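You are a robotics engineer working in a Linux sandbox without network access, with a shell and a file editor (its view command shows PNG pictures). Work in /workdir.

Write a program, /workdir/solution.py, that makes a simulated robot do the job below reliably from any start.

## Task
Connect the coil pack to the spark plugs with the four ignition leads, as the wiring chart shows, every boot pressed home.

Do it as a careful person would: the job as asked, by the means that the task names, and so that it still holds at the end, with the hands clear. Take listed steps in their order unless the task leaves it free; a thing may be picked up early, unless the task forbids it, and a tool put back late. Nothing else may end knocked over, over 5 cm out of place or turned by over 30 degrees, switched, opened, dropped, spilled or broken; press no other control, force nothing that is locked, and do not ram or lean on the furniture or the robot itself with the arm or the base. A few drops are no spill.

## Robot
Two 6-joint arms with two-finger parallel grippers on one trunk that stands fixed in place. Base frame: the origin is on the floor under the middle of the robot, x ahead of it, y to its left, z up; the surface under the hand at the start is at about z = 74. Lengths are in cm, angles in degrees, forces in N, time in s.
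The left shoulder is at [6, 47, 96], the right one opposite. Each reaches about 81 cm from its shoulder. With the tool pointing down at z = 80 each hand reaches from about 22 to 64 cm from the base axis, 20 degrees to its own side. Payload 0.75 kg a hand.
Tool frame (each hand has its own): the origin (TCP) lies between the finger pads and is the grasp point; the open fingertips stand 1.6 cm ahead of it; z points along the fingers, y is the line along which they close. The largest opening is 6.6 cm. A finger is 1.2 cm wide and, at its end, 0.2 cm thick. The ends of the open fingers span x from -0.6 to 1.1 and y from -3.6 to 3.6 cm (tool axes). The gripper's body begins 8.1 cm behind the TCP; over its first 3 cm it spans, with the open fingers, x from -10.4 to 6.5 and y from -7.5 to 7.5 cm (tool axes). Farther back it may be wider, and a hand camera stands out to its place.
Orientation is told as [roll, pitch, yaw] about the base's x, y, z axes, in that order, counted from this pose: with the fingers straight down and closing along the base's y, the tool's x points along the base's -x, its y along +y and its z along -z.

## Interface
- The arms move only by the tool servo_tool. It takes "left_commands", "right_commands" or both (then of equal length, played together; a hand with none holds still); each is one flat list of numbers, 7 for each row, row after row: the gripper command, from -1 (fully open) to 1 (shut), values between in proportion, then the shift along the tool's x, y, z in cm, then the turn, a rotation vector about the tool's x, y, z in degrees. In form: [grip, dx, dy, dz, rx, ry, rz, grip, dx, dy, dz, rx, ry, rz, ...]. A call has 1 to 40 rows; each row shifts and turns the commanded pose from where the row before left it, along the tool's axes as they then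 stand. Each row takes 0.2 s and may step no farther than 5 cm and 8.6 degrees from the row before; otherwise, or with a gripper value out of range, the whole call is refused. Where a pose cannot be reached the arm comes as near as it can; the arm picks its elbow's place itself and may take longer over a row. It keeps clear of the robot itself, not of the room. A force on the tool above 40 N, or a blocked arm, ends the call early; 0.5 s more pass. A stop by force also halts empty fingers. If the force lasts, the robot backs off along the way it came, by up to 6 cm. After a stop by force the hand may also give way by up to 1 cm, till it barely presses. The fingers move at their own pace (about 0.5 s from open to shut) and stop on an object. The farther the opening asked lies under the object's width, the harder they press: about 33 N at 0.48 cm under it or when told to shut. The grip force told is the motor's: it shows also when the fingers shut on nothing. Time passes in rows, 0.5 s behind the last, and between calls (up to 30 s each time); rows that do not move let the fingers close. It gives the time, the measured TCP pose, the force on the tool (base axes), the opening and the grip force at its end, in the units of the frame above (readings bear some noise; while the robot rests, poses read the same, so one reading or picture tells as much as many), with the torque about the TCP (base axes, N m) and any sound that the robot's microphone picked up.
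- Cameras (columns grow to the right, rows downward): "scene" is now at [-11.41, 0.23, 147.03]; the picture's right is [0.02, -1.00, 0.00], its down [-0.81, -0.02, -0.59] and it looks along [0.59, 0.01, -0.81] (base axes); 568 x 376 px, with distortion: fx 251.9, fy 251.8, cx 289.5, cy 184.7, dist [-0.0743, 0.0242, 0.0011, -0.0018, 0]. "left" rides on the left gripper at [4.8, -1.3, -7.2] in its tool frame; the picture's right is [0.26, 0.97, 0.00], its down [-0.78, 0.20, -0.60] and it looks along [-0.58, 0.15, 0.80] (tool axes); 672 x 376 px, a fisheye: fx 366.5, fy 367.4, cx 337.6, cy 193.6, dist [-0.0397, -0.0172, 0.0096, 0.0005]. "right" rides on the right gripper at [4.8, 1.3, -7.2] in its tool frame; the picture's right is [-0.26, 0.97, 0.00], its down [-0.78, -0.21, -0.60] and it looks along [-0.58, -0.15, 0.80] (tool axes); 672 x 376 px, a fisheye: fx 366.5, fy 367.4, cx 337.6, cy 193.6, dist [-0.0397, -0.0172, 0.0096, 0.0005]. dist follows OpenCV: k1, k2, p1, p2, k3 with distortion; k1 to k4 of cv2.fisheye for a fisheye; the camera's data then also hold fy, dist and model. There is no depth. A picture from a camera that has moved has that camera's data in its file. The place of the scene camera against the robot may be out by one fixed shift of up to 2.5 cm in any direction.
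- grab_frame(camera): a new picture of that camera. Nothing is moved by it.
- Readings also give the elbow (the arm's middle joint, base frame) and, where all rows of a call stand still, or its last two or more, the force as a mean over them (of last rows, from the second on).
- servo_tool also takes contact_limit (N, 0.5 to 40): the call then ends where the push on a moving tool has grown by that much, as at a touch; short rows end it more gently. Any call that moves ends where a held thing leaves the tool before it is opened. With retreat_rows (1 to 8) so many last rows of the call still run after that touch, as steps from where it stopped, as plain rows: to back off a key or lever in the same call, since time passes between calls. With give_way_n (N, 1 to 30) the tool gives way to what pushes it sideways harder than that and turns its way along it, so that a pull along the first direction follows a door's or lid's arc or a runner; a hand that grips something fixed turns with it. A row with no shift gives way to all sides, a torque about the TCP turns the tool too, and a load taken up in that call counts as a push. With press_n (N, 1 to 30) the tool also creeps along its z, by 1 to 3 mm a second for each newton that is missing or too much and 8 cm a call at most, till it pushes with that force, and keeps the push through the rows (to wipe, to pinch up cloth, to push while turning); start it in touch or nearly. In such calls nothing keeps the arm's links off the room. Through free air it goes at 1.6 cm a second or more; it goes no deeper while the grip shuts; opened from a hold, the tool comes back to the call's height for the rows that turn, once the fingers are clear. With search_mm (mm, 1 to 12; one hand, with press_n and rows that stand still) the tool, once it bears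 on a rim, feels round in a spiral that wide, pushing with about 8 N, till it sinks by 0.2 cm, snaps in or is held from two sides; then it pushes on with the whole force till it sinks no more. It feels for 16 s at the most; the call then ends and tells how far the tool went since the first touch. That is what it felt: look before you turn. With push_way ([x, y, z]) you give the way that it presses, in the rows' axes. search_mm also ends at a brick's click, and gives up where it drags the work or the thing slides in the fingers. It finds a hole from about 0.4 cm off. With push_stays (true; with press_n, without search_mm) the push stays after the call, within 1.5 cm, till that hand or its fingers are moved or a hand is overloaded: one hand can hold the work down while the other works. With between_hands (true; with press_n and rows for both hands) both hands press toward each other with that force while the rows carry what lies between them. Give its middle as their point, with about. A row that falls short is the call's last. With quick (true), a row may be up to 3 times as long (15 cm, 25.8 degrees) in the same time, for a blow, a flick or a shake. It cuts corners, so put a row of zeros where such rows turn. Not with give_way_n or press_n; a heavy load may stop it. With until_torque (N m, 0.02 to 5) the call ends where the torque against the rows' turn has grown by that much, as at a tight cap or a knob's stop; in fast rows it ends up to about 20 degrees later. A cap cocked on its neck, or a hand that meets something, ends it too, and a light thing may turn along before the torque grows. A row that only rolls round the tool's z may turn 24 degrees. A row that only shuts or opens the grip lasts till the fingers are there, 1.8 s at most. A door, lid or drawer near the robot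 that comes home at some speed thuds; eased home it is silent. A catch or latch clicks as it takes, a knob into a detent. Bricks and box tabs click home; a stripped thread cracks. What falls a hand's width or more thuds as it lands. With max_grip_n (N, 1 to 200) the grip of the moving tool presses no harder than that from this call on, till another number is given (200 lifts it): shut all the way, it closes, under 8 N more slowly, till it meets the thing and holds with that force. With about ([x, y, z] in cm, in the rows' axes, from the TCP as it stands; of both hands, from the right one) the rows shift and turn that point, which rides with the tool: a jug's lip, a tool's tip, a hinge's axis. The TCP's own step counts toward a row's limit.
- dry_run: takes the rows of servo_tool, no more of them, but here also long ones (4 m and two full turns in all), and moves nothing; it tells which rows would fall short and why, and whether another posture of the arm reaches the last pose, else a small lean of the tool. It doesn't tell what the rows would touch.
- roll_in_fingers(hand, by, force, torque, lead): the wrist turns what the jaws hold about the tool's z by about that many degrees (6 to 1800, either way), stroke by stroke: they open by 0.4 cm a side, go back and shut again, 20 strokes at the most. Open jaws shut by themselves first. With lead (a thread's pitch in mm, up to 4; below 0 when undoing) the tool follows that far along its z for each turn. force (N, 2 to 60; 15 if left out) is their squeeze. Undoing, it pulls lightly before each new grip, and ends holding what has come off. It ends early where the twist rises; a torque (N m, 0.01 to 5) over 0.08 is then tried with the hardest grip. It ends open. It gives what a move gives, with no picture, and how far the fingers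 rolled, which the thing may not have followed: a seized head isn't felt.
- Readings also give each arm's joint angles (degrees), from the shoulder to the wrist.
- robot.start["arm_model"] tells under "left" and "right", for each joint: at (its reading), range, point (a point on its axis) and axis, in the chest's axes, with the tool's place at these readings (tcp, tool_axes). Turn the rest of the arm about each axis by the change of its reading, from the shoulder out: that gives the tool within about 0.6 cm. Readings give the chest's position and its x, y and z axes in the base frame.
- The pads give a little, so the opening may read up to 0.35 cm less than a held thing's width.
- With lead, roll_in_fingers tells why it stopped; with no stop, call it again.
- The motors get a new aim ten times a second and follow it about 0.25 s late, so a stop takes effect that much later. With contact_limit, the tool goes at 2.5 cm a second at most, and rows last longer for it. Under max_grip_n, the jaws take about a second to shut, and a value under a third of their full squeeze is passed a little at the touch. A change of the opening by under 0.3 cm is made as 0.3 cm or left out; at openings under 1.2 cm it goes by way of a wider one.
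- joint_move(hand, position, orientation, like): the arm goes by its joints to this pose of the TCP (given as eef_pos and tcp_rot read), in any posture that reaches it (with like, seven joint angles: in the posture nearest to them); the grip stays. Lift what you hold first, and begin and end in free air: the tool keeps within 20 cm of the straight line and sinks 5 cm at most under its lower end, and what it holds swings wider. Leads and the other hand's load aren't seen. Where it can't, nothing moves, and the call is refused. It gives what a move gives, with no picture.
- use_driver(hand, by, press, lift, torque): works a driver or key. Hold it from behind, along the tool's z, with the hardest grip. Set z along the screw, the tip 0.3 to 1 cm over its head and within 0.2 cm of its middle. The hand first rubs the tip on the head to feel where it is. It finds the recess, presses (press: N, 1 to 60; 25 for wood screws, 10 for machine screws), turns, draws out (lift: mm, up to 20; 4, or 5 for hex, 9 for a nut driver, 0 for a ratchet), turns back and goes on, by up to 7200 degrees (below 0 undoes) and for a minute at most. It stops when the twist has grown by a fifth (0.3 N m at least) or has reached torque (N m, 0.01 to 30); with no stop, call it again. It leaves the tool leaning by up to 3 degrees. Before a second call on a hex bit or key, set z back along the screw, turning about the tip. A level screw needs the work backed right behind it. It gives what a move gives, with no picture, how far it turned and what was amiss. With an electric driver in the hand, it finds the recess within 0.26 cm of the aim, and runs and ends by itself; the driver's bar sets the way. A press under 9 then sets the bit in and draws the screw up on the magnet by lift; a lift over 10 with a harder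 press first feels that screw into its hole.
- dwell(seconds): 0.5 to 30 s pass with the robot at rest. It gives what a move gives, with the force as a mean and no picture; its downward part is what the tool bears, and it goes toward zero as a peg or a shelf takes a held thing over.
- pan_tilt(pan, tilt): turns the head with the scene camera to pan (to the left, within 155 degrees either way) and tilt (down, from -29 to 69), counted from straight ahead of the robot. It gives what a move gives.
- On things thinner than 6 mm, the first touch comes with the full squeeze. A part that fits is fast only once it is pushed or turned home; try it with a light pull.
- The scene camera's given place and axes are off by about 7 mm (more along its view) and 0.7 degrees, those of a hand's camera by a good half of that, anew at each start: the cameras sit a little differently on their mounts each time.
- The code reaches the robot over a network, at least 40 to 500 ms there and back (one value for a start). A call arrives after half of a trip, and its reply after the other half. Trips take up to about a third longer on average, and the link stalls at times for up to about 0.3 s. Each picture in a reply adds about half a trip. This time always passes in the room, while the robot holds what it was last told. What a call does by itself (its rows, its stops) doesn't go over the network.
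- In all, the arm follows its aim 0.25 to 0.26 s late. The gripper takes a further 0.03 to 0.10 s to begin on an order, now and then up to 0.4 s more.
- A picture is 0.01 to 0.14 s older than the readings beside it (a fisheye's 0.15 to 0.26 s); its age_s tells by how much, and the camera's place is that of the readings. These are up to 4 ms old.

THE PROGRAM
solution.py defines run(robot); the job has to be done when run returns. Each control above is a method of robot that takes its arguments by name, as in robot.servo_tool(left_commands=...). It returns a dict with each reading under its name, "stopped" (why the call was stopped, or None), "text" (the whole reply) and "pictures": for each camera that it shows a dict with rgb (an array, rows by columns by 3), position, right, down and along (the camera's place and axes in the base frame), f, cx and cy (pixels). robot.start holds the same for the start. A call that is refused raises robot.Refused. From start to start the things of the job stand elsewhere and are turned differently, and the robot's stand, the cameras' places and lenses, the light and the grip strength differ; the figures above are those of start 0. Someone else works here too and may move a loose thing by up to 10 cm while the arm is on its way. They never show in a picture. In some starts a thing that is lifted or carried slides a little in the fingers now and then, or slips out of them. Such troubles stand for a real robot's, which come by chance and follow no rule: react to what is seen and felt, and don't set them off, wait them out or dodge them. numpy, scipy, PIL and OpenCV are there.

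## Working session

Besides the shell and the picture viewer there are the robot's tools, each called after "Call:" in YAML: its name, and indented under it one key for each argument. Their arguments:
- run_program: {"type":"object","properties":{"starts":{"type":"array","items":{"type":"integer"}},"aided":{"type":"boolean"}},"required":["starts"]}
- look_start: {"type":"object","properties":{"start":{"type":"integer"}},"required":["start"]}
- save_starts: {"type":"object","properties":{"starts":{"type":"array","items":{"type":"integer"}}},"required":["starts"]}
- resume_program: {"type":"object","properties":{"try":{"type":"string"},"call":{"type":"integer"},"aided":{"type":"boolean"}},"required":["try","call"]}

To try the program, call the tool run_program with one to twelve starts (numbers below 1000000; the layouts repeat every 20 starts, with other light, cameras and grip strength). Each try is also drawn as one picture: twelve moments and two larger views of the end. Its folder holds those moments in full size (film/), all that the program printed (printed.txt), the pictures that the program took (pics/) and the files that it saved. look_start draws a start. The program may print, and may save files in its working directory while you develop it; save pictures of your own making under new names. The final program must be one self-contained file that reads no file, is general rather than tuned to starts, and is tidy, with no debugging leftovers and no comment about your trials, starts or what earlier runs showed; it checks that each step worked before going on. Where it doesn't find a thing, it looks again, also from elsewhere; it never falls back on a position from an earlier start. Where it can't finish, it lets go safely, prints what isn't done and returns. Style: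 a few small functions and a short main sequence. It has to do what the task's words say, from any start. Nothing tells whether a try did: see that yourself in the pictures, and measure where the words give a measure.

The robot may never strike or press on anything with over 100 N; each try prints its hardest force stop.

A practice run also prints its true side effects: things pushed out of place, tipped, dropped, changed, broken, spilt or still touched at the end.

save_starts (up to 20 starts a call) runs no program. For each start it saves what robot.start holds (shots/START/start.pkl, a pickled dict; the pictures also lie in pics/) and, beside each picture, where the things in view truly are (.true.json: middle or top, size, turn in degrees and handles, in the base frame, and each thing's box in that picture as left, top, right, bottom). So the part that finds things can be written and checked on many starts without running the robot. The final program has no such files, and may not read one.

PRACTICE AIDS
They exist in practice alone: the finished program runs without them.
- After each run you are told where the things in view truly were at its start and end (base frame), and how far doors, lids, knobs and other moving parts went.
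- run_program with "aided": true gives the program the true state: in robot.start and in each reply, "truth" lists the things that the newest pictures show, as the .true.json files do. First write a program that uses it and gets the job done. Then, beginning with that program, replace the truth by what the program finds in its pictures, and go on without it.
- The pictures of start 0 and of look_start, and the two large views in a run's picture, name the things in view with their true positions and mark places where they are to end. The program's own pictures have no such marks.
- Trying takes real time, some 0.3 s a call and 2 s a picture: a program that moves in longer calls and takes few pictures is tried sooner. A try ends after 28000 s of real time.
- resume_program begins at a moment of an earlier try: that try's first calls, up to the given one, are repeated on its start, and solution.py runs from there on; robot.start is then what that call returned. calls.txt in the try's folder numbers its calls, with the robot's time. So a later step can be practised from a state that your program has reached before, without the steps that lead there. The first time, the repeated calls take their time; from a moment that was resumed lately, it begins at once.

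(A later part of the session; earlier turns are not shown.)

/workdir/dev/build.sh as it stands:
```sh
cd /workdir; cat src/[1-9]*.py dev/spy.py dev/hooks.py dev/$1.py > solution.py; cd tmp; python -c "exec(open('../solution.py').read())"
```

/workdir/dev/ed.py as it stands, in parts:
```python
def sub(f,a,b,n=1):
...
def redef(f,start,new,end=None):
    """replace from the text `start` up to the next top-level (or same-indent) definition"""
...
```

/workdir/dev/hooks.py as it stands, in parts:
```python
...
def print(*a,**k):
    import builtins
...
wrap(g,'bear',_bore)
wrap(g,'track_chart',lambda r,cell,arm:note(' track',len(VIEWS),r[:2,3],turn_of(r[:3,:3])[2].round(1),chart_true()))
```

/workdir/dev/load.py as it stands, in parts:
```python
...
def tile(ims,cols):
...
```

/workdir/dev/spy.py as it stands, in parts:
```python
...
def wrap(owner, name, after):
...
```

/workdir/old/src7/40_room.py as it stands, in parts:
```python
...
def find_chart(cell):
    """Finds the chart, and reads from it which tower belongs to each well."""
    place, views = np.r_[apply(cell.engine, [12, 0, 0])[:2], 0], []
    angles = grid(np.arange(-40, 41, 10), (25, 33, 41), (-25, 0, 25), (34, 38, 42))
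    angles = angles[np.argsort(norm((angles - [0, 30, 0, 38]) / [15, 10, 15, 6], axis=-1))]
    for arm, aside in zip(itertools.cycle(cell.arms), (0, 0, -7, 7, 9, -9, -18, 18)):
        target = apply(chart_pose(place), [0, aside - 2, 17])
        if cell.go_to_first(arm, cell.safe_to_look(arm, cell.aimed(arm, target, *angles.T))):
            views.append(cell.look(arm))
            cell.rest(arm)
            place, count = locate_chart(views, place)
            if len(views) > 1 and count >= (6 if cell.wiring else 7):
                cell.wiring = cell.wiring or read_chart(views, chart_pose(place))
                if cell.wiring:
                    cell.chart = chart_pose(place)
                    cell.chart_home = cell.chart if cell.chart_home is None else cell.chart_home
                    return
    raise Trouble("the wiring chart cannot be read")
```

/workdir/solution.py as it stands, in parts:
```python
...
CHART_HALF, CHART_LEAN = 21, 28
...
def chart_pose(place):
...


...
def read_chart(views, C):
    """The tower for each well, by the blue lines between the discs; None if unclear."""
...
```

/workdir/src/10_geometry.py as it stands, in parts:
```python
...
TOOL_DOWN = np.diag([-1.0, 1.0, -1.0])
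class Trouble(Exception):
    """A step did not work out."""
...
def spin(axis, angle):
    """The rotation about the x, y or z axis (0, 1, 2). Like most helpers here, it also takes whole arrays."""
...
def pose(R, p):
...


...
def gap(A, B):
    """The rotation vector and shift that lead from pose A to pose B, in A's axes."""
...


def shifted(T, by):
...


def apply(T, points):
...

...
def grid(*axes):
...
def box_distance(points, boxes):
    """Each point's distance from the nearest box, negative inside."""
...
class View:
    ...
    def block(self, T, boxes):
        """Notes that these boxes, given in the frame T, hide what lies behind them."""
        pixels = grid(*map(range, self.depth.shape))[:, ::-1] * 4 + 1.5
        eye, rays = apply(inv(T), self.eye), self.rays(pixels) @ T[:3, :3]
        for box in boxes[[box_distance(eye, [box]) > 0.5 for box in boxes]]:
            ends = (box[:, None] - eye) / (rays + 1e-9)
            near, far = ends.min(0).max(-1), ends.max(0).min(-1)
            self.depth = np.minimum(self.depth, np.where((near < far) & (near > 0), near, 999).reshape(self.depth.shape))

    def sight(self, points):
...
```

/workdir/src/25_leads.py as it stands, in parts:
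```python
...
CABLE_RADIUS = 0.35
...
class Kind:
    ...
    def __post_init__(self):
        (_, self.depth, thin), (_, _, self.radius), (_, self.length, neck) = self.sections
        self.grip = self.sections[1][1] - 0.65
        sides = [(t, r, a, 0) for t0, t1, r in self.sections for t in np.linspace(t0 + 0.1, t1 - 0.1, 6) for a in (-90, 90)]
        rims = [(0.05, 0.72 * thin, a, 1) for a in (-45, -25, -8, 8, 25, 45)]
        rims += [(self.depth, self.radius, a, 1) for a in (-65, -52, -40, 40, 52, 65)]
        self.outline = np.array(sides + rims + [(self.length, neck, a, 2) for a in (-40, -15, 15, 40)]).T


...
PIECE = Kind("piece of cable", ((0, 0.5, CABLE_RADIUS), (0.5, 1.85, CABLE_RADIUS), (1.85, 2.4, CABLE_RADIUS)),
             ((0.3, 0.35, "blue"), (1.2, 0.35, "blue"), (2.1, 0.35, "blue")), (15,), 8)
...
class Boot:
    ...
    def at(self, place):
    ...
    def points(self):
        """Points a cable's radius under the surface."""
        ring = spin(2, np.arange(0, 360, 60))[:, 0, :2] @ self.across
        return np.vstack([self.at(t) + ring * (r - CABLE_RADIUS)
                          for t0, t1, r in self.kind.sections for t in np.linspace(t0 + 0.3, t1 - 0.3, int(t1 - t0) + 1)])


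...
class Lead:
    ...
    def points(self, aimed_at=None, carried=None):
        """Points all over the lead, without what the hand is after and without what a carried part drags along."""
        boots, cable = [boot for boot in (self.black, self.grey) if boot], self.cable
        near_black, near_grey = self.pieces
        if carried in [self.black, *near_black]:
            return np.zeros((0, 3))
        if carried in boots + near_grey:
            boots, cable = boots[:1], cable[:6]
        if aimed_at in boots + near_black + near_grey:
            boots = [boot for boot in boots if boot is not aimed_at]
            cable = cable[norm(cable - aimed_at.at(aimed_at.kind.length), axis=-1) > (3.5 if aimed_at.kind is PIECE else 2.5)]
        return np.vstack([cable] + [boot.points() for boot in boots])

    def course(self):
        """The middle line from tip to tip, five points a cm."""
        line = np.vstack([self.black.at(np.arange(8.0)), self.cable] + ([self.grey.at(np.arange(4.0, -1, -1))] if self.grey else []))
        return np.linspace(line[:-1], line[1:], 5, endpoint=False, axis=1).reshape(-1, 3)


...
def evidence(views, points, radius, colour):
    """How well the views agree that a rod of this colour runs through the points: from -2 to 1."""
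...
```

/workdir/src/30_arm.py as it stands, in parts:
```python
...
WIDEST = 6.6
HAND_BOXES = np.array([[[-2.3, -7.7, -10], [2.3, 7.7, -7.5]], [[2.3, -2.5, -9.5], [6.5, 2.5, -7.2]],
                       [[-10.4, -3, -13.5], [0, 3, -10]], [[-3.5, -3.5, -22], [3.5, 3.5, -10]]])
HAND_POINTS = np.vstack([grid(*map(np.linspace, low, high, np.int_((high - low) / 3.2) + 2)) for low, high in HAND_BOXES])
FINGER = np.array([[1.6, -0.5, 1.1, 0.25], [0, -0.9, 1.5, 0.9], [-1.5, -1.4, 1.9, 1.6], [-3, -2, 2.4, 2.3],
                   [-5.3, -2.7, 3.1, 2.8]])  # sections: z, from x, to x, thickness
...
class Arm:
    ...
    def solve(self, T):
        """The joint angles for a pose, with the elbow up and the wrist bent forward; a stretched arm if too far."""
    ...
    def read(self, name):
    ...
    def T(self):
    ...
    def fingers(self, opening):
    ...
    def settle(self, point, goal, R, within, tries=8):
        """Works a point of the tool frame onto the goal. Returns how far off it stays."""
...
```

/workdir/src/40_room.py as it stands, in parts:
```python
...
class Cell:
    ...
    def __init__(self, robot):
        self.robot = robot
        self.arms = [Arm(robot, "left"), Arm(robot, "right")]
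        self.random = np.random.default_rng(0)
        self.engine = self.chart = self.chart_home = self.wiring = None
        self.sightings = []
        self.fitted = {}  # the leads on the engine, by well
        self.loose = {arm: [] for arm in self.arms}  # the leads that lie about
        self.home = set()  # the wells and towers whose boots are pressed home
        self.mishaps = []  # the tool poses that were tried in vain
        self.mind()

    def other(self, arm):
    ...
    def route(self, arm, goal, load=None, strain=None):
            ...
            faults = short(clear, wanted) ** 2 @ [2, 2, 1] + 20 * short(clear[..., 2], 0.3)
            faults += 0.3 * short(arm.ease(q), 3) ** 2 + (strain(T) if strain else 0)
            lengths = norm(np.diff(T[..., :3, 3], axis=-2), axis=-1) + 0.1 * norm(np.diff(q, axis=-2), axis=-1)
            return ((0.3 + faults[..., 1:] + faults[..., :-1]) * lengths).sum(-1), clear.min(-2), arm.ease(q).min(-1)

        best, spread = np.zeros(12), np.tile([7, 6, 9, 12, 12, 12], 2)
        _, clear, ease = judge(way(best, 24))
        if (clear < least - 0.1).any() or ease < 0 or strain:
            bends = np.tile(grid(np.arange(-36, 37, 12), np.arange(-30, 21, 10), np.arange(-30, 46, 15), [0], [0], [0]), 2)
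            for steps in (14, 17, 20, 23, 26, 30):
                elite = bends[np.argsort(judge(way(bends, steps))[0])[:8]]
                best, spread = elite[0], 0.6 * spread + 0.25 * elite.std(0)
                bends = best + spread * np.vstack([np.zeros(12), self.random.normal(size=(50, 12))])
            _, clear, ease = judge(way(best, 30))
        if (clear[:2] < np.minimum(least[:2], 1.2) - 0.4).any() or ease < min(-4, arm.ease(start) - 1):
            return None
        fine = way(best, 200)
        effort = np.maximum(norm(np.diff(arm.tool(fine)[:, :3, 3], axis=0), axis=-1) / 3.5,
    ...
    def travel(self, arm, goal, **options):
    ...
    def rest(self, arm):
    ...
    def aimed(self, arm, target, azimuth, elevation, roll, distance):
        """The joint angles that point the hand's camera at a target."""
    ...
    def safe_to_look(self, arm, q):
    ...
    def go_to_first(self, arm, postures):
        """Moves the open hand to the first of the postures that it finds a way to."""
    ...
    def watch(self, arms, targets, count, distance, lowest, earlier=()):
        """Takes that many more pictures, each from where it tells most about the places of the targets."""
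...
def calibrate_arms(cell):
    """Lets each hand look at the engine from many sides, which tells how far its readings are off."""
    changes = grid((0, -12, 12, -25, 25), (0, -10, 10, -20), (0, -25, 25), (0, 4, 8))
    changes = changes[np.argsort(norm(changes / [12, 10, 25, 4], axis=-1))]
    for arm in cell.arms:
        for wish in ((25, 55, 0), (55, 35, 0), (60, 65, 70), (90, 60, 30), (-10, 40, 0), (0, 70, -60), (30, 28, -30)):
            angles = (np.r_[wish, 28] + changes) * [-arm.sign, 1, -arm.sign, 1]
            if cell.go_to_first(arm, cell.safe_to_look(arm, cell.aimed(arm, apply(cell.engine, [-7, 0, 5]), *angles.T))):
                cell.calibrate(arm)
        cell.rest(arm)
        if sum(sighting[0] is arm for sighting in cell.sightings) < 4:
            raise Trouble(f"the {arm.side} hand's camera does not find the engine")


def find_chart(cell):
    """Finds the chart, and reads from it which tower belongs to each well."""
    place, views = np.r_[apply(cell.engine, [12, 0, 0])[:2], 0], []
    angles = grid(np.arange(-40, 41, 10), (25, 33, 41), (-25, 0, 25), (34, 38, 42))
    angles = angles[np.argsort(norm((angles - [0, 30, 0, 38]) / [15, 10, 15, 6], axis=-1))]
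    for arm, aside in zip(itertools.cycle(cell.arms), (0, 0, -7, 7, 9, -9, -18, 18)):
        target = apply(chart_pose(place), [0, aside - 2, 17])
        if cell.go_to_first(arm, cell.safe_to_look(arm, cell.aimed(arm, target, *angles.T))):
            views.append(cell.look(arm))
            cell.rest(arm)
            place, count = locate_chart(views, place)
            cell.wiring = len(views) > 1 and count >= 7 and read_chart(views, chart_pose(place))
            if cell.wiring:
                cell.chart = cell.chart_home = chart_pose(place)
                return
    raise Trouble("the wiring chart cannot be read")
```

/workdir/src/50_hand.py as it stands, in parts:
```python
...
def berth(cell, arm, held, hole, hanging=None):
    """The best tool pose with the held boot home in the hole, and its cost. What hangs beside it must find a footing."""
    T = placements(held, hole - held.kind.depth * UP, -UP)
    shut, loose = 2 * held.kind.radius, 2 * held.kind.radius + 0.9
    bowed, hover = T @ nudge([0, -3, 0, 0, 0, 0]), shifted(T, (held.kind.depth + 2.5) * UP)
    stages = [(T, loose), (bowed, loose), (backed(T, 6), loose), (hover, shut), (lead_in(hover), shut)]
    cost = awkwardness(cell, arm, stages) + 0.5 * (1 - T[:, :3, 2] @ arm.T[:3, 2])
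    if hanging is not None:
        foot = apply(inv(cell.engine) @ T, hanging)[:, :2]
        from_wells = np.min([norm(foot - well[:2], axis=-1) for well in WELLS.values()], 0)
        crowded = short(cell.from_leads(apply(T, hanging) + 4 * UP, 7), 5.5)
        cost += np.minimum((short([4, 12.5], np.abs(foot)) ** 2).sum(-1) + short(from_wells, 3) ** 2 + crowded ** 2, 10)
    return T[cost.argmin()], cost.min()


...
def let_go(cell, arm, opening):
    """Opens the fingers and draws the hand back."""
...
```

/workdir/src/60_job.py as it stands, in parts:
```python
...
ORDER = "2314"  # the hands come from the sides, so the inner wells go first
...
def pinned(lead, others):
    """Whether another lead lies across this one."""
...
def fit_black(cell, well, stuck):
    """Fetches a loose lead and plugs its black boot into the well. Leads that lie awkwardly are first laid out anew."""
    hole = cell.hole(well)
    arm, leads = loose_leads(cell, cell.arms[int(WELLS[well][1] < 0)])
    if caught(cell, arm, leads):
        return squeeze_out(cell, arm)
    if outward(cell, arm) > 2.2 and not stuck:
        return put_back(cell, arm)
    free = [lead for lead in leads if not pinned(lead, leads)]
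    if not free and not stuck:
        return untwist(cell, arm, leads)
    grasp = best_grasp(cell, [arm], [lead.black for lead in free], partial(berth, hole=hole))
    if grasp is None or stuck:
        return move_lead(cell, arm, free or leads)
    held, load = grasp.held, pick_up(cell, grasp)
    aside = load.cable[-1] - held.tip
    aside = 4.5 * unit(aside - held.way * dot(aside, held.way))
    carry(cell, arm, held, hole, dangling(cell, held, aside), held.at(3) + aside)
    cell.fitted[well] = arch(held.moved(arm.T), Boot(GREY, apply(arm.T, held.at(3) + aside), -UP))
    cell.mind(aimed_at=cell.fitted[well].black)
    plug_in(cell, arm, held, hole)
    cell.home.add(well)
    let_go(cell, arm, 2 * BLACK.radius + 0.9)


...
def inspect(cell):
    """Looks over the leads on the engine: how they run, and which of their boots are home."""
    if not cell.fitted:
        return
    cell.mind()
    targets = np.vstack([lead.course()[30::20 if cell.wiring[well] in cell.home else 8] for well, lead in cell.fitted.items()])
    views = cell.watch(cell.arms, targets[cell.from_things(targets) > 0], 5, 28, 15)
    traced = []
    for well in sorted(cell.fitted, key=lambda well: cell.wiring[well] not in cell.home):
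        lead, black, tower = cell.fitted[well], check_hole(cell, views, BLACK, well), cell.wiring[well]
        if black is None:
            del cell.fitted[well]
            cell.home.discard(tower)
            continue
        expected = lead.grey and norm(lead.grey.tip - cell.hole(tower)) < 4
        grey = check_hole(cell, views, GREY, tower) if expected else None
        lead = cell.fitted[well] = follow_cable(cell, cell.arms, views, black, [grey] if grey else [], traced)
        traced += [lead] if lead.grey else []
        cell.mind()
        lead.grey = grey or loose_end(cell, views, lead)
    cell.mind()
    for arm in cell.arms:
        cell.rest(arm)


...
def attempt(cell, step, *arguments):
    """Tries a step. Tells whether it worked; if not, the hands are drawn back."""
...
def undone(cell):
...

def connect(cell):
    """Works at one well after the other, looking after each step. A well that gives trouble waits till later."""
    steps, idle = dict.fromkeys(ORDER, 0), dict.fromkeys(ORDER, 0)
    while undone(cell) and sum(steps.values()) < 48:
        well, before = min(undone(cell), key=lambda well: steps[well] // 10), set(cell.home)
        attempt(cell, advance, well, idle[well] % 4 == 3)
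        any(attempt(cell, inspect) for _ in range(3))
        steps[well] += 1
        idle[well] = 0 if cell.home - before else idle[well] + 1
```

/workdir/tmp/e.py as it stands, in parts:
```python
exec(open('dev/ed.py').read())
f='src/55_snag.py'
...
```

```bash
cd /workdir && mkdir -p old/src8 && cp src/*.py old/src8/ && cat > src/55_snag.py <<'EOF'


# ---------------------------------------------------------------- a cable that is caught in the chart

def upright(chart):
    return chart @ pose(spin(1, -CHART_LEAN), np.zeros(3))


def caught(cell, arm, leads):
    """The leads whose cables run into the seam between the chart's board and its foot, near this hand's corner."""
    F, foot = upright(cell.chart), [[[1.2, -CHART_HALF, 0], [8, CHART_HALF, 3]]]
    near = [lead for lead in leads if box_distance(apply(inv(F), lead.cable), foot).min() < 0.5]
    if not near:
        return []
    seam = apply(F, grid((-0.4, -0.9), arm.sign * (CHART_HALF - np.arange(0, 7, 0.25)), [0.5]))
    views = cell.watch([arm], seam[::4], 3, 20, 25)
    return near if evidence(views, seam, CABLE_RADIUS, "blue").max() > -0.2 else []


def astride(arm, F, opening, back=0.0, out=0.0, up=0.0):
    """The tool pose with one fingertip on the seam and the other against the board's side, shifted as told."""
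    yaw = np.degrees(np.arcsin(1.7 / max(opening, 3.6)))
    R = spin(2, -arm.sign * yaw) @ spin(1, -31) @ TOOL_DOWN
    inner = np.array([0.5 + back + 0.53 * up, arm.sign * (CHART_HALF + out - opening * R[1, 1]), 0.85 + up])
    return F @ pose(R, inner + R @ [0.5, arm.sign * opening / 2, -1.6])


def bear(arm, T, seconds=0):
    """Moves to a pose in touch with something that gives, and stays there."""
    with suppress(Trouble):
        arm.line(T, step=0.7)
        arm.settle(np.zeros(3), T[:3, 3], T[:3, :3], 0.15, tries=3)
    if seconds:
        arm.reading = arm.robot.dwell(seconds=seconds)


def straddle(cell, arm):
    """Sets the open fingers across the chart's corner, a little above the seam."""
    F, arm.opening = upright(cell.chart), WIDEST
    cell.travel(arm, arm.solve(astride(arm, F, WIDEST, back=-4, out=1.5, up=4)))
    for out in (1.2, -0.2):
        bear(arm, astride(arm, F, WIDEST, out=out, up=1.5))


def leave_chart(cell, arm):
    let_go(cell, arm, arm.read("width") + 1.5)
    cell.rest(arm)
    find_chart(cell)


def outward(cell, arm):
    """How far the chart stands from its first place, toward this hand's side."""
    return arm.sign * gap(cell.chart_home, cell.chart)[4]


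def squeeze_out(cell, arm):
    """Pinches across the chart's corner, which works the cable along the seam and out of it.
    The chart springs inward as the cable comes out, so it is first drawn outward."""
    F, out = upright(cell.chart), max(8 - outward(cell, arm), 0)
    cell.squeezes += 1
    straddle(cell, arm)
    for shift in np.linspace(-0.2, out, 4):
        bear(arm, astride(arm, F, WIDEST, out=shift))
    for _ in range(25):
        before = arm.read("width")
        with suppress(Trouble):
            arm.fingers(before - 1.2 if before > 2.4 else 0)
        bear(arm, astride(arm, F, arm.read("width"), out=out), 3)
        if arm.read("width") > before - 0.03:
            break
    for back in (0, -0.5) * 3:
        bear(arm, astride(arm, F, arm.read("width"), back, out), 8)
    leave_chart(cell, arm)


def put_back(cell, arm):
    """Pushes the chart inward by its corner, to where it stood at first."""
    straddle(cell, arm)
    bear(arm, astride(arm, upright(cell.chart_home), WIDEST, up=1.5))
    arm.line(shifted(arm.T, 1.2 * arm.sign * cell.chart_home[:3, 1]), step=0.7)
    leave_chart(cell, arm)
EOF
python - <<'EOF'
exec(open('dev/ed.py').read())
sub('src/40_room.py','''            cell.wiring = len(views) > 1 and count >= 7 and read_chart(views, chart_pose(place))
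            if cell.wiring:
                cell.chart = cell.chart_home = chart_pose(place)
                return
''','''            if len(views) > 1 and count >= (6 if cell.wiring else 7):
                cell.wiring = cell.wiring or read_chart(views, chart_pose(place))
                if cell.wiring:
                    cell.chart = chart_pose(place)
                    cell.chart_home = cell.chart if cell.chart_home is None else cell.chart_home
                    return
''')
sub('src/40_room.py','''        self.mishaps = []  # the tool poses that were tried in vain
''','''        self.mishaps = []  # the tool poses that were tried in vain
        self.squeezes = 0  # how often a hand has worked at a cable caught in the chart
''')
sub('src/60_job.py','''    if caught(cell, arm, leads):
        return squeeze_out(cell, arm)
''','''    snagged = caught(cell, arm, leads)
    if snagged and cell.squeezes < 3:
        return squeeze_out(cell, arm)
''')
sub('src/60_job.py','''    free = [lead for lead in leads if not pinned(lead, leads)]
''','''    free = [lead for lead in leads if not pinned(lead, leads) and lead not in snagged]
    if snagged and not free:
        raise Trouble("a lead is caught in the chart, and lifting it would tip the chart over")
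''')
redef('src/60_job.py','def connect','''def connect(cell):
    """Works at one well after the other, looking after each step. A well that gives trouble waits till later."""
    steps, idle = dict.fromkeys(ORDER, 0), dict.fromkeys(ORDER, 0)
    for _ in range(48):
        wells, before = [well for well in undone(cell) if idle[well] < 16], set(cell.home)
        if not wells:
            return
        well = min(wells, key=lambda well: steps[well] // 10)
        attempt(cell, advance, well, idle[well] % 4 == 3)
        any(attempt(cell, inspect) for _ in range(3))
        steps[well] += 1
        idle[well] = 0 if cell.home - before else idle[well] + 1
''')
# long lines
sub('src/10_geometry.py','''            self.depth = np.minimum(self.depth, np.where((near < far) & (near > 0), near, 999).reshape(self.depth.shape))
''','''            hits = np.where((near < far) & (near > 0), near, 999)
            self.depth = np.minimum(self.depth, hits.reshape(self.depth.shape))
''')
sub('src/25_leads.py','''        sides = [(t, r, a, 0) for t0, t1, r in self.sections for t in np.linspace(t0 + 0.1, t1 - 0.1, 6) for a in (-90, 90)]
''','''        sides = [(t, r, a, 0) for t0, t1, r in self.sections
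                 for t in np.linspace(t0 + 0.1, t1 - 0.1, 6) for a in (-90, 90)]
''')
sub('src/25_leads.py','''        return np.vstack([self.at(t) + ring * (r - CABLE_RADIUS)
                          for t0, t1, r in self.kind.sections for t in np.linspace(t0 + 0.3, t1 - 0.3, int(t1 - t0) + 1)])
''','''        return np.vstack([self.at(t) + ring * (r - CABLE_RADIUS) for t0, t1, r in self.kind.sections
                          for t in np.linspace(t0 + 0.3, t1 - 0.3, int(t1 - t0) + 1)])
''')
sub('src/25_leads.py','''            cable = cable[norm(cable - aimed_at.at(aimed_at.kind.length), axis=-1) > (3.5 if aimed_at.kind is PIECE else 2.5)]
''','''            spared = 3.5 if aimed_at.kind is PIECE else 2.5
            cable = cable[norm(cable - aimed_at.at(aimed_at.kind.length), axis=-1) > spared]
''')
sub('src/25_leads.py','''        line = np.vstack([self.black.at(np.arange(8.0)), self.cable] + ([self.grey.at(np.arange(4.0, -1, -1))] if self.grey else []))
''','''        end = [self.grey.at(np.arange(4.0, -1, -1))] if self.grey else []
        line = np.vstack([self.black.at(np.arange(8.0)), self.cable, *end])
''')
sub('src/30_arm.py','''HAND_POINTS = np.vstack([grid(*map(np.linspace, low, high, np.int_((high - low) / 3.2) + 2)) for low, high in HAND_BOXES])
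''','''HAND_POINTS = np.vstack([grid(*map(np.linspace, a, b, np.int_((b - a) / 3.2) + 2)) for a, b in HAND_BOXES])
''')
sub('src/40_room.py','''            bends = np.tile(grid(np.arange(-36, 37, 12), np.arange(-30, 21, 10), np.arange(-30, 46, 15), [0], [0], [0]), 2)
''','''            bends = np.tile(grid(range(-36, 37, 12), range(-30, 21, 10), range(-30, 46, 15), [0], [0], [0]), 2)
''')
sub('src/40_room.py','''            if cell.go_to_first(arm, cell.safe_to_look(arm, cell.aimed(arm, apply(cell.engine, [-7, 0, 5]), *angles.T))):
''','''            postures = cell.aimed(arm, apply(cell.engine, [-7, 0, 5]), *angles.T)
            if cell.go_to_first(arm, cell.safe_to_look(arm, postures)):
''')
sub('src/50_hand.py','''    """The best tool pose with the held boot home in the hole, and its cost. What hangs beside it must find a footing."""
''','''    """The best tool pose with the held boot home in the hole, and its cost. What hangs beside it needs a footing."""
''')
sub('src/60_job.py','''    targets = np.vstack([lead.course()[30::20 if cell.wiring[well] in cell.home else 8] for well, lead in cell.fitted.items()])
''','''    targets = np.vstack([lead.course()[30::20 if cell.wiring[well] in cell.home else 8]
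                         for well, lead in cell.fitted.items()])
''')
s=open('dev/hooks.py').read()
s='\n'.join(l for l in s.split('\n') if "wrap(g,'track_chart'" not in l)
open('dev/hooks.py','w').write(s)
EOF
awk 'length>120{print FILENAME": "FNR": "length}' src/*.py; cat src/*.py > solution.py; python -c "import solution; print('ok')"; cat dev/spy.py; cat tmp/last.sh; ls runs | tail -5; ls runs/065*
```

```text
ok


import pickle, time, traceback, os
np.set_printoptions(linewidth=220, suppress=True, precision=2)
LOG = []; SENT = []; STATES = {}; G = {}
_out = open('notes.txt', 'w')
def note(*a):
    import builtins
    r = G.get('robot')
    builtins.print('#%d t%.0f c%.0f' % (r.n, r.time, time.process_time()) if r else '', *a, file=_out, flush=True)
class Spy:
    def __init__(s, robot):
        s._r = robot; s.start = robot.start; s.Refused = robot.Refused; s.n = 0; s.truth = robot.start.get('truth'); s.time = 0; G['robot'] = s
    def __getattr__(s, name):
        f = getattr(s._r, name)
        def call(**kw):
            r = f(**kw); s.n += 1; s.truth = r.get('truth', s.truth); s.time = r.get('time', s.time)
            extra = {k: v for k, v in r.items() if not k.startswith(('left', 'right', 'chest', 'head')) and k not in ('text', 'truth', 'pictures', 'time', 'taken', 'stops so far') and not k.startswith('stopped in') and v}
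            odd = [l[:150] for l in r['text'].split('\n') if 'reach' in l or 'short' in l and 'grey' not in l]
            if extra or odd: note('   call', name, {k: v for k, v in kw.items() if not isinstance(v, list)}, extra, odd or '')
            return r
        return call
def wrap(owner, name, after):
    f = owner[name] if isinstance(owner, dict) else getattr(owner, name)
    def g(*a, **k):
        r = f(*a, **k); after(r, *a, **k); return r
    owner.__setitem__(name, g) if isinstance(owner, dict) else setattr(owner, name, g)
def plain(x):
    if isinstance(x, Boot): return dict(boot=x.kind is BLACK, piece=x.kind is PIECE, tip=x.tip, way=x.way, score=x.score, squash=x.squash)
    if isinstance(x, Lead): return dict(lead=[plain(x.black), x.cable, plain(x.grey)])
    if isinstance(x, View): return x.index
    if isinstance(x, Arm): return x.side
    if isinstance(x, (list, tuple)): return [plain(y) for y in x]
    if isinstance(x, dict): return {plain(k): plain(v) for k, v in x.items()}
    return x
def unplain(x):
    if isinstance(x, dict) and 'boot' in x: return Boot(BLACK if x['boot'] else PIECE if x.get('piece') else GREY, x['tip'], x['way'], x['score'], x['squash'])
    if isinstance(x, dict) and 'lead' in x: return Lead(*map(unplain, x['lead']))
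    if isinstance(x, list): return [unplain(y) for y in x]
    if isinstance(x, dict): return {k: unplain(v) for k, v in x.items()}
    return x
VIEWS = []
def _looked(view, cell, arm, **k):
    view.index = len(VIEWS)
    VIEWS.append({**view.__dict__, 'rgb': cv2.imencode('.jpg', view.rgb.astype(np.uint8), [cv2.IMWRITE_JPEG_QUALITY, 97, cv2.IMWRITE_JPEG_SAMPLING_FACTOR, cv2.IMWRITE_JPEG_SAMPLING_FACTOR_444])[1], 'depth': view.depth.astype(np.float16), 'tool': arm.T, 'side': arm.side, 'n': arm.robot.n, 'truth': arm.robot.truth})
wrap(Cell, 'look', _looked)
def _sent(r, self, poses, **options):
    SENT.append(dict(side=self.side, n=self.robot.n, rows=len(poses), before=self.solve(poses[-2]) if len(poses) > 1 else None, aim=self.solve(self.aim), read=self.solve(self.read_pose()), F=self.read('contact_force'), options=options, w=self.read('width')))
wrap(Arm, 'send', _sent)
def keep(tag, **kw): LOG.append(dict(tag=tag, n=G['robot'].n, **plain(kw)))
def state(cell): return plain(dict(engine=cell.engine, chart=cell.chart, errors=[a.errors for a in cell.arms], fitted=cell.fitted, loose=cell.loose, extra=set(cell.home), wiring=cell.wiring, mishaps=list(cell.mishaps), readings=[{k: v for k, v in a.reading.items() if k != 'pictures'} for a in cell.arms], aims=[a.aim for a in cell.arms], openings=[a.opening for a in cell.arms]))
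def dump(cell):
    pickle.dump(dict(log=LOG, sent=SENT, views=VIEWS, states=STATES, start={**cell.robot.start}, **state(cell)), open('log.pkl', 'wb'))
def truth_boots(truth):
    out = []
    for t in truth or []:
        if 'boot' in t['name']:
            a, b = np.radians([t['yaw'] + 90, t['tilt']])
            out.append(('black' if 'black' in t['name'] else 'grey', np.array(t['centre']), -np.array([np.cos(a) * np.sin(b), np.sin(a) * np.sin(b), np.cos(b)])))
    return out
def restore(robot, run, call):
    D = pickle.load(open(f'/workdir/runs/{run}/log.pkl', 'rb')); S = D['states'][call]
    now = robot.start; robot.start = D['start']; robot.n = call
    cell = Cell(robot); cell.engine, cell.chart = S['engine'], S['chart']; cell.chart_home = D['states'][min(D['states'])]['chart']
    cell.fitted = unplain(S['fitted']); cell.loose = {a: unplain(S['loose'][a.side]) for a in cell.arms}
    cell.home = S['extra']; cell.wiring = S['wiring']; cell.mishaps = S['mishaps']
    for a, e, aim, o in zip(cell.arms, S['errors'], S['aims'], S['openings']):
        a.errors = e; a.reading = now; a.aim = aim; a.opening = o
    cell.mind()
    return cell
N=${1:-$(ls /workdir/runs | tail -1 | cut -c1-3)}
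for R in /workdir/runs/${N}_start${2:-*}/; do echo "== $R"; grep -v "^  File\|^    r = f\|Traceback\|\^\^\^\|~~~" $R/notes.txt | grep -E "${G:-.}" | tail -${T:-200} | cut -c1-${W:-250}; done
061_start38
062_start4
063_start4
064_start4
065_start4
calls.txt
film
film.png
log.pkl
notes.txt
pics
printed.txt
sheet.png
solution.py
```

Call:
run_program:
  starts: [100,101,102,103]

```text
start 100: the program ran to its end; ended at 1692 s after 791 calls; force stops 0; side effects: none; picture: runs/066_start100/film.png
truly, at the start (base frame, cm): blue ignition lead middle [43.3, 34.2, 74.8]; long black boot middle [32.1, 41.9, 75.3], turned -114.0 degrees; short grey boot middle [31.6, 36.1, 74.9], turned -112.0 degrees; blue ignition lead middle [42.9, 29.6, 74.8]; long black boot middle [29.6, 31.4, 75.3], turned -87.0 degrees; short grey boot middle [31.4, 26.8, 74.8], turned -88.0 degrees; blue ignition lead middle [43.0, -22.0, 74.6]; long black boot middle [29.5, -23.5, 75.3], turned -74.0 degrees; short grey boot middle [32.7, -27.6, 74.8], turned -74.0 degrees; blue ignition lead middle [35.9, -32.2, 74.6]; long black boot middle [22.7, -29.2, 75.3], turned -93.0 degrees; short grey boot middle [24.4, -34.1, 74.8], turned -93.0 degrees; wiring chart middle [62.4, -4.7, 87.3], turned -92.0 degrees
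truly, at the end (base frame, cm): blue ignition lead middle [36.9, 5.6, 92.2]; long black boot middle [43.0, 10.5, 80.2], turned 150.0 degrees; short grey boot middle [30.5, 1.8, 80.8], turned 131.0 degrees; blue ignition lead middle [36.3, -0.1, 92.2]; long black boot middle [43.0, 3.5, 80.2], turned -70.0 degrees; short grey boot middle [30.5, -5.4, 80.8], turned -79.0 degrees; blue ignition lead middle [35.8, -2.5, 90.5]; long black boot middle [43.0, -10.5, 80.2], turned 7.0 degrees; short grey boot middle [30.5, 5.3, 80.8], turned -105.0 degrees; blue ignition lead middle [36.7, -0.5, 91.5]; long black boot middle [43.0, -3.5, 80.2], turned 13.0 degrees; short grey boot middle [30.5, -1.8, 80.8], turned 14.0 degrees

start 101: the program ran to its end; ended at 1636 s after 821 calls; force stops 0; side effects: none; picture: runs/066_start101/film.png
truly, at the start (base frame, cm): blue ignition lead middle [58.3, 25.9, 74.6]; long black boot middle [45.0, 28.3, 75.3], turned -90.0 degrees; short grey boot middle [46.9, 23.5, 74.8], turned -90.0 degrees; blue ignition lead middle [44.1, 14.8, 74.6]; long black boot middle [31.7, 18.7, 75.3], turned -107.0 degrees; short grey boot middle [32.1, 13.5, 74.8], turned -107.0 degrees; blue ignition lead middle [43.9, -30.1, 74.6]; long black boot middle [30.3, -29.4, 75.3], turned -83.0 degrees; short grey boot middle [32.8, -33.9, 74.8], turned -83.0 degrees; blue ignition lead middle [53.0, -42.6, 74.6]; long black boot middle [40.1, -38.3, 75.3], turned -99.0 degrees; short grey boot middle [41.3, -43.3, 74.8], turned -99.0 degrees; wiring chart middle [75.9, -15.4, 87.3], turned -99.0 degrees
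truly, at the end (base frame, cm): blue ignition lead middle [46.9, 0.5, 92.5]; long black boot middle [53.0, 5.5, 80.2], turned -167.0 degrees; short grey boot middle [40.5, -3.2, 80.8], turned -125.0 degrees; blue ignition lead middle [46.4, -3.9, 92.0]; long black boot middle [53.0, -1.5, 80.2], turned -102.0 degrees; short grey boot middle [40.5, -10.4, 80.8], turned -107.0 degrees; blue ignition lead middle [46.3, -7.1, 91.1]; long black boot middle [53.0, -15.5, 80.2], turned -37.0 degrees; short grey boot middle [40.5, 0.4, 80.8], turned -141.0 degrees; blue ignition lead middle [46.1, -5.7, 91.7]; long black boot middle [53.0, -8.5, 80.2], turned -11.0 degrees; short grey boot middle [40.5, -6.8, 80.9], turned -132.0 degrees
Setback: the left arm was stopped (stopped in row 14 (left hand): the held thing left the tool; the commanded pose is now the measured one)
Setback: the short grey boot is not in sight

start 102: the program ran to its end; ended at 3247 s after 1373 calls; force stops 1, the hardest at 40 N; side effects: none; picture: runs/066_start102/film.png
truly, at the start (base frame, cm): blue ignition lead middle [52.0, 30.6, 74.6]; long black boot middle [38.6, 28.5, 75.3], turned -71.0 degrees; short grey boot middle [41.9, 24.6, 74.8], turned -71.0 degrees; blue ignition lead middle [46.2, 11.1, 74.5]; long black boot middle [34.6, 17.4, 75.3], turned -114.0 degrees; short grey boot middle [34.3, 12.2, 74.8], turned -115.0 degrees; blue ignition lead middle [46.2, -32.1, 74.6]; long black boot middle [32.8, -34.1, 75.3], turned -71.0 degrees; short grey boot middle [36.2, -37.9, 74.8], turned -72.0 degrees; blue ignition lead middle [51.5, -46.2, 74.6]; long black boot middle [38.0, -46.6, 75.3], turned -78.0 degrees; short grey boot middle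 [40.8, -50.9, 74.8], turned -79.0 degrees; wiring chart middle [70.5, -7.5, 87.3], turned -81.0 degrees
truly, at the end (base frame, cm): blue ignition lead middle [45.5, 8.8, 82.2]; long black boot middle [48.0, 0.5, 80.2], turned -167.0 degrees; short grey boot middle [35.8, 7.7, 75.1], turned 95.0 degrees; blue ignition lead middle [41.8, -9.4, 92.1]; long black boot middle [48.0, -6.5, 80.2], turned -121.0 degrees; short grey boot middle [35.5, -15.4, 80.8], turned -124.0 degrees; blue ignition lead middle [41.6, -12.1, 91.0]; long black boot middle [48.0, -20.5, 80.2], turned -30.0 degrees; short grey boot middle [35.5, -4.6, 80.8], turned -108.0 degrees; blue ignition lead middle [40.8, -11.1, 91.3]; long black boot middle [48.0, -13.5, 80.2], turned 18.0 degrees; short grey boot middle [35.5, -11.8, 80.8], turned -129.0 degrees
Setback: the right arm was stopped (stopped in row 1 (right hand): the force on the tool passed its limit at 40 N (the readings are from after the stop); the commanded pose is now the measured one)
Setback: the short grey boot is not in sight
Setback: no hand can get at the lead
Setback: no hand can get at the lead
Not done: the lead from tower B to plug 1.

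start 103: the program ran to its end; ended at 1509 s after 692 calls; force stops 0; side effects: none; picture: runs/066_start103/film.png
truly, at the start (base frame, cm): blue ignition lead middle [48.5, 39.7, 74.6]; long black boot middle [38.7, 49.0, 75.3], turned -123.0 degrees; short grey boot middle [37.6, 44.0, 74.8], turned -124.0 degrees; blue ignition lead middle [43.8, 29.7, 74.6]; long black boot middle [30.3, 30.3, 75.3], turned -82.0 degrees; short grey boot middle [32.8, 25.8, 74.8], turned -83.0 degrees; blue ignition lead middle [41.2, -25.6, 74.6]; long black boot middle [31.1, -16.5, 75.3], turned -122.0 degrees; short grey boot middle [30.2, -21.6, 74.8], turned -122.0 degrees; blue ignition lead middle [47.3, -40.3, 74.6]; long black boot middle [36.3, -32.4, 75.3], turned -116.0 degrees; short grey boot middle [36.0, -37.5, 74.8], turned -116.0 degrees; wiring chart middle [71.4, 13.1, 87.3], turned -102.0 degrees
truly, at the end (base frame, cm): blue ignition lead middle [41.9, 10.9, 92.3]; long black boot middle [48.0, 15.5, 80.2], turned -167.0 degrees; short grey boot middle [35.5, 6.8, 80.8], turned 122.0 degrees; blue ignition lead middle [41.2, 5.5, 92.0]; long black boot middle [48.0, 8.5, 80.2], turned -81.0 degrees; short grey boot middle [35.5, -0.4, 80.8], turned -82.0 degrees; blue ignition lead middle [40.7, 3.7, 91.5]; long black boot middle [48.0, 1.5, 80.2], turned 2.0 degrees; short grey boot middle [35.5, 3.1, 80.8], turned -84.0 degrees; blue ignition lead middle [41.2, 2.6, 91.0]; long black boot middle [48.0, -5.5, 80.2], turned -32.0 degrees; short grey boot middle [35.5, 10.4, 80.8], turned -108.0 degrees
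Setback: the right arm was stopped (stopped in row 3 (right hand): the force on the tool changed by as much as was asked; the commanded pose now lies on the row's line, as far along as the tool got)
```

```bash
cd /workdir && ls runs/066_start102 && ls runs/066_start102/pics | wc -l && cat runs/066_start102/printed.txt && head -5 runs/066_start102/calls.txt && wc -l runs/066_start102/calls.txt && ls runs/066_start102/pics | tail -5
```

```text
calls.txt
film
film.png
pics
printed.txt
solution.py
590
Setback: the right arm was stopped (stopped in row 1 (right hand): the force on the tool passed its limit at 40 N (the readings are from after the stop); the commanded pose is now the measured one)
Setback: the short grey boot is not in sight
Setback: no hand can get at the lead
Setback: no hand can get at the lead
Not done: the lead from tower B to plug 1.
1 1.0 s joint_move
2 4.4 s servo_tool
3 5.3 s joint_move
4 7.3 s servo_tool
5 8.6 s pan_tilt
1373 runs/066_start102/calls.txt
974_right.png
977_left.json
977_left.png
980_left.json
980_left.png
```

View /workdir/runs/066_start102/film.png

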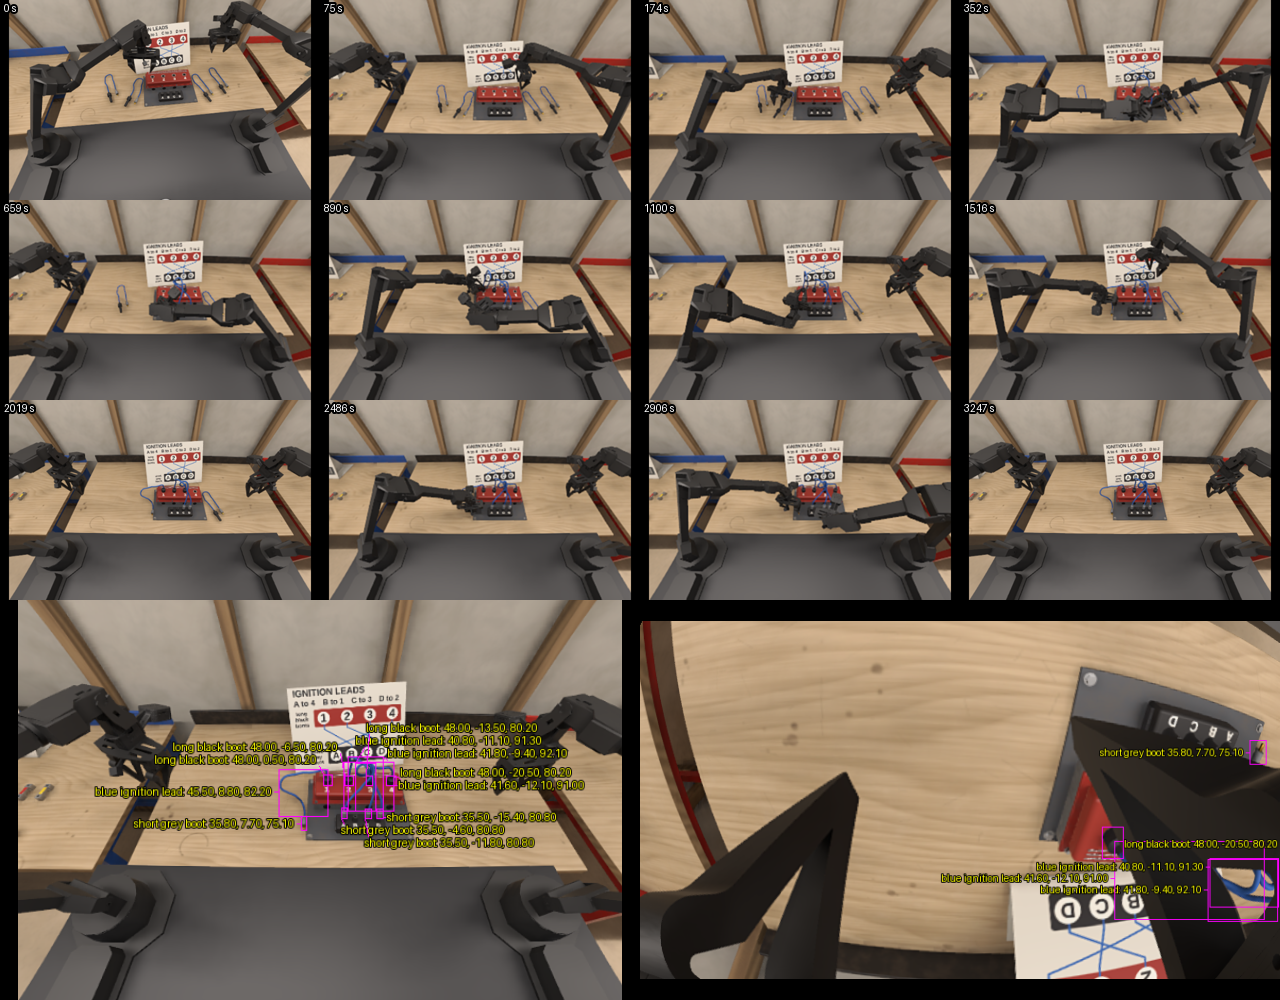

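```bash
cd /workdir && cat dev/load.py; cat dev/part.py; python - <<'EOF'
import re
L=[l.split() for l in open('/workdir/runs/066_start102/calls.txt')]
import glob,os
sc=sorted(int(os.path.basename(p).split('_')[0]) for p in glob.glob('/workdir/runs/066_start102/pics/*_scene.png'))
print([(n,L[n-1][1]) for n in sc])
print([(l[0],l[1]) for l in L if l[3]=='joint_move'])
print([ ' '.join(l) for l in L if len(l)>4][:20])
EOF
```

```text
import pickle,time,glob,sys,os
exec(''.join(open(f).read() for f in sorted(glob.glob('/workdir/src/[1-8]*.py'))))
np.set_printoptions(linewidth=200,suppress=True,precision=2)
def mk(d):
    v=View.__new__(View);v.__dict__.update(d);v.rgb=(cv2.imdecode(v.rgb,1) if v.rgb.ndim<3 else v.rgb).astype(np.float32);v.depth=v.depth.astype(np.float32) if hasattr(v,'depth') else None;return v
def load(run):
    D=pickle.load(open(f'/workdir/runs/{run}/log.pkl','rb'))
    for l in D['log']:
        if 'view' in l:l['view']=mk(l['view'])
    if 'views' in D: D['views']=[mk(v) for v in D['views']]
    return D
def save(name,im): cv2.imwrite(name,np.clip(im,0,255).astype(np.uint8)[...,::-1])
def gam(im,g=.6): return 255*(np.clip(im,0,255)/255)**g
def ortho(v,o,a,b,ra,rb,res,g=.6,lines=1):
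    u=np.arange(ra[0]*res,ra[1]*res+1)/res;w=np.arange(rb[0]*res,rb[1]*res+1)/res
    im=np.ascontiguousarray(gam(sample(v.rgb,v.pixels(o+u[None,:,None]*a+w[:,None,None]*b)),g)).astype(np.uint8)
    if lines:
        for i in range(int(np.ceil(ra[0])),int(ra[1])+1):
            for j in range(int(np.ceil(rb[0])),int(rb[1])+1):
                if i%lines==0 and j%lines==0: cv2.circle(im,(int((i-ra[0])*res),int((j-rb[0])*res)),2 if i==0 or j==0 else 1,(0,255,0) if i%5 and j%5 else (255,0,0),-1)
    return im
def tile(ims,cols):
    H=max(i.shape[0] for i in ims)+2;W=max(i.shape[1] for i in ims)+2
    ims=[np.pad(i,((0,H-i.shape[0]),(0,W-i.shape[1]),(0,0))) for i in ims]
    while len(ims)%cols: ims.append(np.zeros_like(ims[0]))
    return np.vstack([np.hstack(ims[i:i+cols]) for i in range(0,len(ims),cols)])
def tboots(truth):
    out=[]
    for t in truth:
        if 'boot' in t['name']:
            a,b=np.radians([t['yaw']+90,t['tilt']]);d=-np.array([np.cos(a)*np.sin(b),np.sin(a)*np.sin(b),np.cos(b)])
            if abs(t['tilt']-90)<20 and d[0]>0: d=d*[-1,-1,1]
            out.append(('black' if 'black' in t['name'] else 'grey',np.array(t['centre']),d))
    return out
S16=[0,6,9,11,14,15,17,18,19,4,8,13]
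def prep(v,T,op,E,other=None):
    v.depth=np.full(v.size[::-1]//4,999,np.float32);v.block(T,finger_boxes(op,20));v.block(E,ENGINE_BOXES)
    if other is not None: v.block(other[0],np.vstack([HAND_BOXES,finger_boxes(other[1],12)]))
    return v
def drawboot(im,v,b,c=(255,255,0)):
    s=unit(np.cross(b.way,b.middle-v.eye))
    for t0,t1,r in b.kind.sections:
        cv2.polylines(im,[(v.pixels(np.array([b.at(t0)+r*s,b.at(t1)+r*s,b.at(t1)-r*s,b.at(t0)-r*s]))*16).astype(np.int32)],True,c,1,cv2.LINE_AA,4)
def pic(v,boots=(),cables=(),cloud=(),g=.6):
    im=np.ascontiguousarray(gam(v.rgb,g)).astype(np.uint8)
    for b in boots:drawboot(im,v,b)
    for k,c in enumerate(cables):cv2.polylines(im,[(v.pixels(c)*16).astype(np.int32)],False,[(255,0,0),(0,255,0),(255,0,255),(255,128,0)][k%4],1,cv2.LINE_AA,4)
    if len(cloud):
        for p in v.pixels(cloud):cv2.circle(im,tuple(p.astype(int).tolist()),1,(255,255,255),-1)
    return np.ascontiguousarray(im[::-1,::-1]) if v.fisheye else im

def unplain(x):
    if isinstance(x, dict) and 'boot' in x: return Boot(BLACK if x['boot'] else PIECE if x.get('piece') else GREY, x['tip'], x['way'], x['score'], x['squash'])
    if isinstance(x, dict) and 'lead' in x: return Lead(*map(unplain, x['lead']))
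    if isinstance(x, list): return [unplain(y) for y in x]
    if isinstance(x, dict): return {k: unplain(v) for k, v in x.items()}
    return x
class Fake:
    class Refused(Exception): pass
def cellat(run,call=None,n=None):
    """the cell as at the last STEP up to call, with the arms as at call n"""
    D=load(run);r=Fake();r.start=D['start'];cell=Cell(r)
    S=D['states'][max(k for k in D['states'] if k<=call)]
    cell.engine,cell.chart=S['engine'],S['chart'];cell.fitted=unplain(S['fitted']);cell.loose={a:unplain(S['loose'][a.side]) for a in cell.arms}
    cell.home=S['extra'];cell.wiring=S['wiring'];cell.mishaps=S['mishaps']
    for a,e in zip(cell.arms,S['errors']):
        a.errors=e;s=[s for s in D['sent'] if s['side']==a.side and s['n']<=(n or call)][-1];setq(a,s['read'],s['w'])
    cell.mind();return cell,D
def setq(a,read,w=WIDEST):
    T=a.tool(read);a.reading={a.side+'_eef_pos':T[:3,3],a.side+'_tcp_rot':Rotation.from_matrix(T[:3,:3]@TOOL_DOWN).as_euler('xyz',degrees=True),a.side+'_width':w};a.aim=T;a.opening=w if w>2 else 0
def hd(arm,T): z=T[:3,2];return f"head {np.degrees(np.arctan2(z[1],z[0])):.0f} pitch {-np.degrees(np.arcsin(z[2])):.0f} q{arm.solve(T).round()}"

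def run(robot):
    robot=Spy(robot)
    try:
        if RUN: cell=restore(robot,RUN,CALL)
        else:
            cell=Cell(robot)
            for step in (find_engine, calibrate_arms, find_chart): step(cell)
        for k in range(STEPS):
            if WELL[-1] in cell.home: break
            attempt(cell,advance,WELL[0],False)
            if len(WELL)>1: attempt(cell,inspect)
        note('END',sorted(cell.home))
    except Cap: note('CAP')
    except Exception: note('CRASH',traceback.format_exc()[-1200:])
    dump(G['cell'])
[(0, '3247.3'), (7, '13.8'), (76, '158.2'), (237, '510.8'), (397, '863.1'), (944, '2164.1')]
[('1', '1.0'), ('3', '5.3'), ('123', '254.6'), ('180', '368.7'), ('251', '545.6'), ('329', '704.1'), ('415', '900.8'), ('461', '1008.0'), ('462', '1008.9'), ('463', '1009.9'), ('464', '1010.9'), ('465', '1011.8'), ('469', '1025.1'), ('513', '1132.3'), ('539', '1196.7'), ('540', '1197.6'), ('541', '1198.6'), ('542', '1199.5'), ('596', '1320.7'), ('661', '1463.4'), ('705', '1576.3'), ('741', '1682.6'), ('742', '1683.5'), ('743', '1684.5'), ('744', '1685.5'), ('797', '1812.7'), ('844', '1924.7'), ('933', '2144.2'), ('1025', '2349.2'), ('1083', '2501.4'), ('1133', '2623.0'), ('1181', '2751.2'), ('1213', '2835.9'), ('1214', '2836.8'), ('1215', '2837.8'), ('1216', '2838.7'), ('1265', '2957.7'), ('1302', '3059.9'), ('1344', '3167.5'), ('1370', '3244.4'), ('1371', '3245.4'), ('1372', '3246.4'), ('1373', '3247.3')]
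[]
```

```bash
cd /workdir && cat > tmp/sheet.py <<'EOF'
import sys,glob,os,cv2,numpy as np
run,a,b,n=sys.argv[1],int(sys.argv[2]),int(sys.argv[3]),int(sys.argv[4])
F=sorted((int(os.path.basename(p).split('_')[0]),p) for p in glob.glob(f'/workdir/runs/{run}/pics/*.png'))
F=[f for f in F if a<=f[0]<=b and f[0]>0]
F=[F[int(i)] for i in np.unique(np.linspace(0,len(F)-1,n).round())]
cols=int(sys.argv[5]) if len(sys.argv)>5 else 4
W=1600//cols;H=W*376//672
ims=[]
for k,p in F:
    im=cv2.imread(p)
    if 'scene' not in p: im=im[::-1,::-1]
    im=cv2.resize((255*(im/255)**.7).astype(np.uint8),(W,H),interpolation=cv2.INTER_AREA)
    cv2.putText(im,os.path.basename(p)[:-4],(3,14),0,.5,(0,255,255),1);ims.append(im)
ims+=[ims[0]*0]*(-len(ims)%cols)
cv2.imwrite('/workdir/tmp/a.png',np.vstack([np.hstack(ims[i:i+cols]) for i in range(0,len(ims),cols)]))
EOF
python tmp/sheet.py 066_start102 425 600 28
```

```text
(no output)
```

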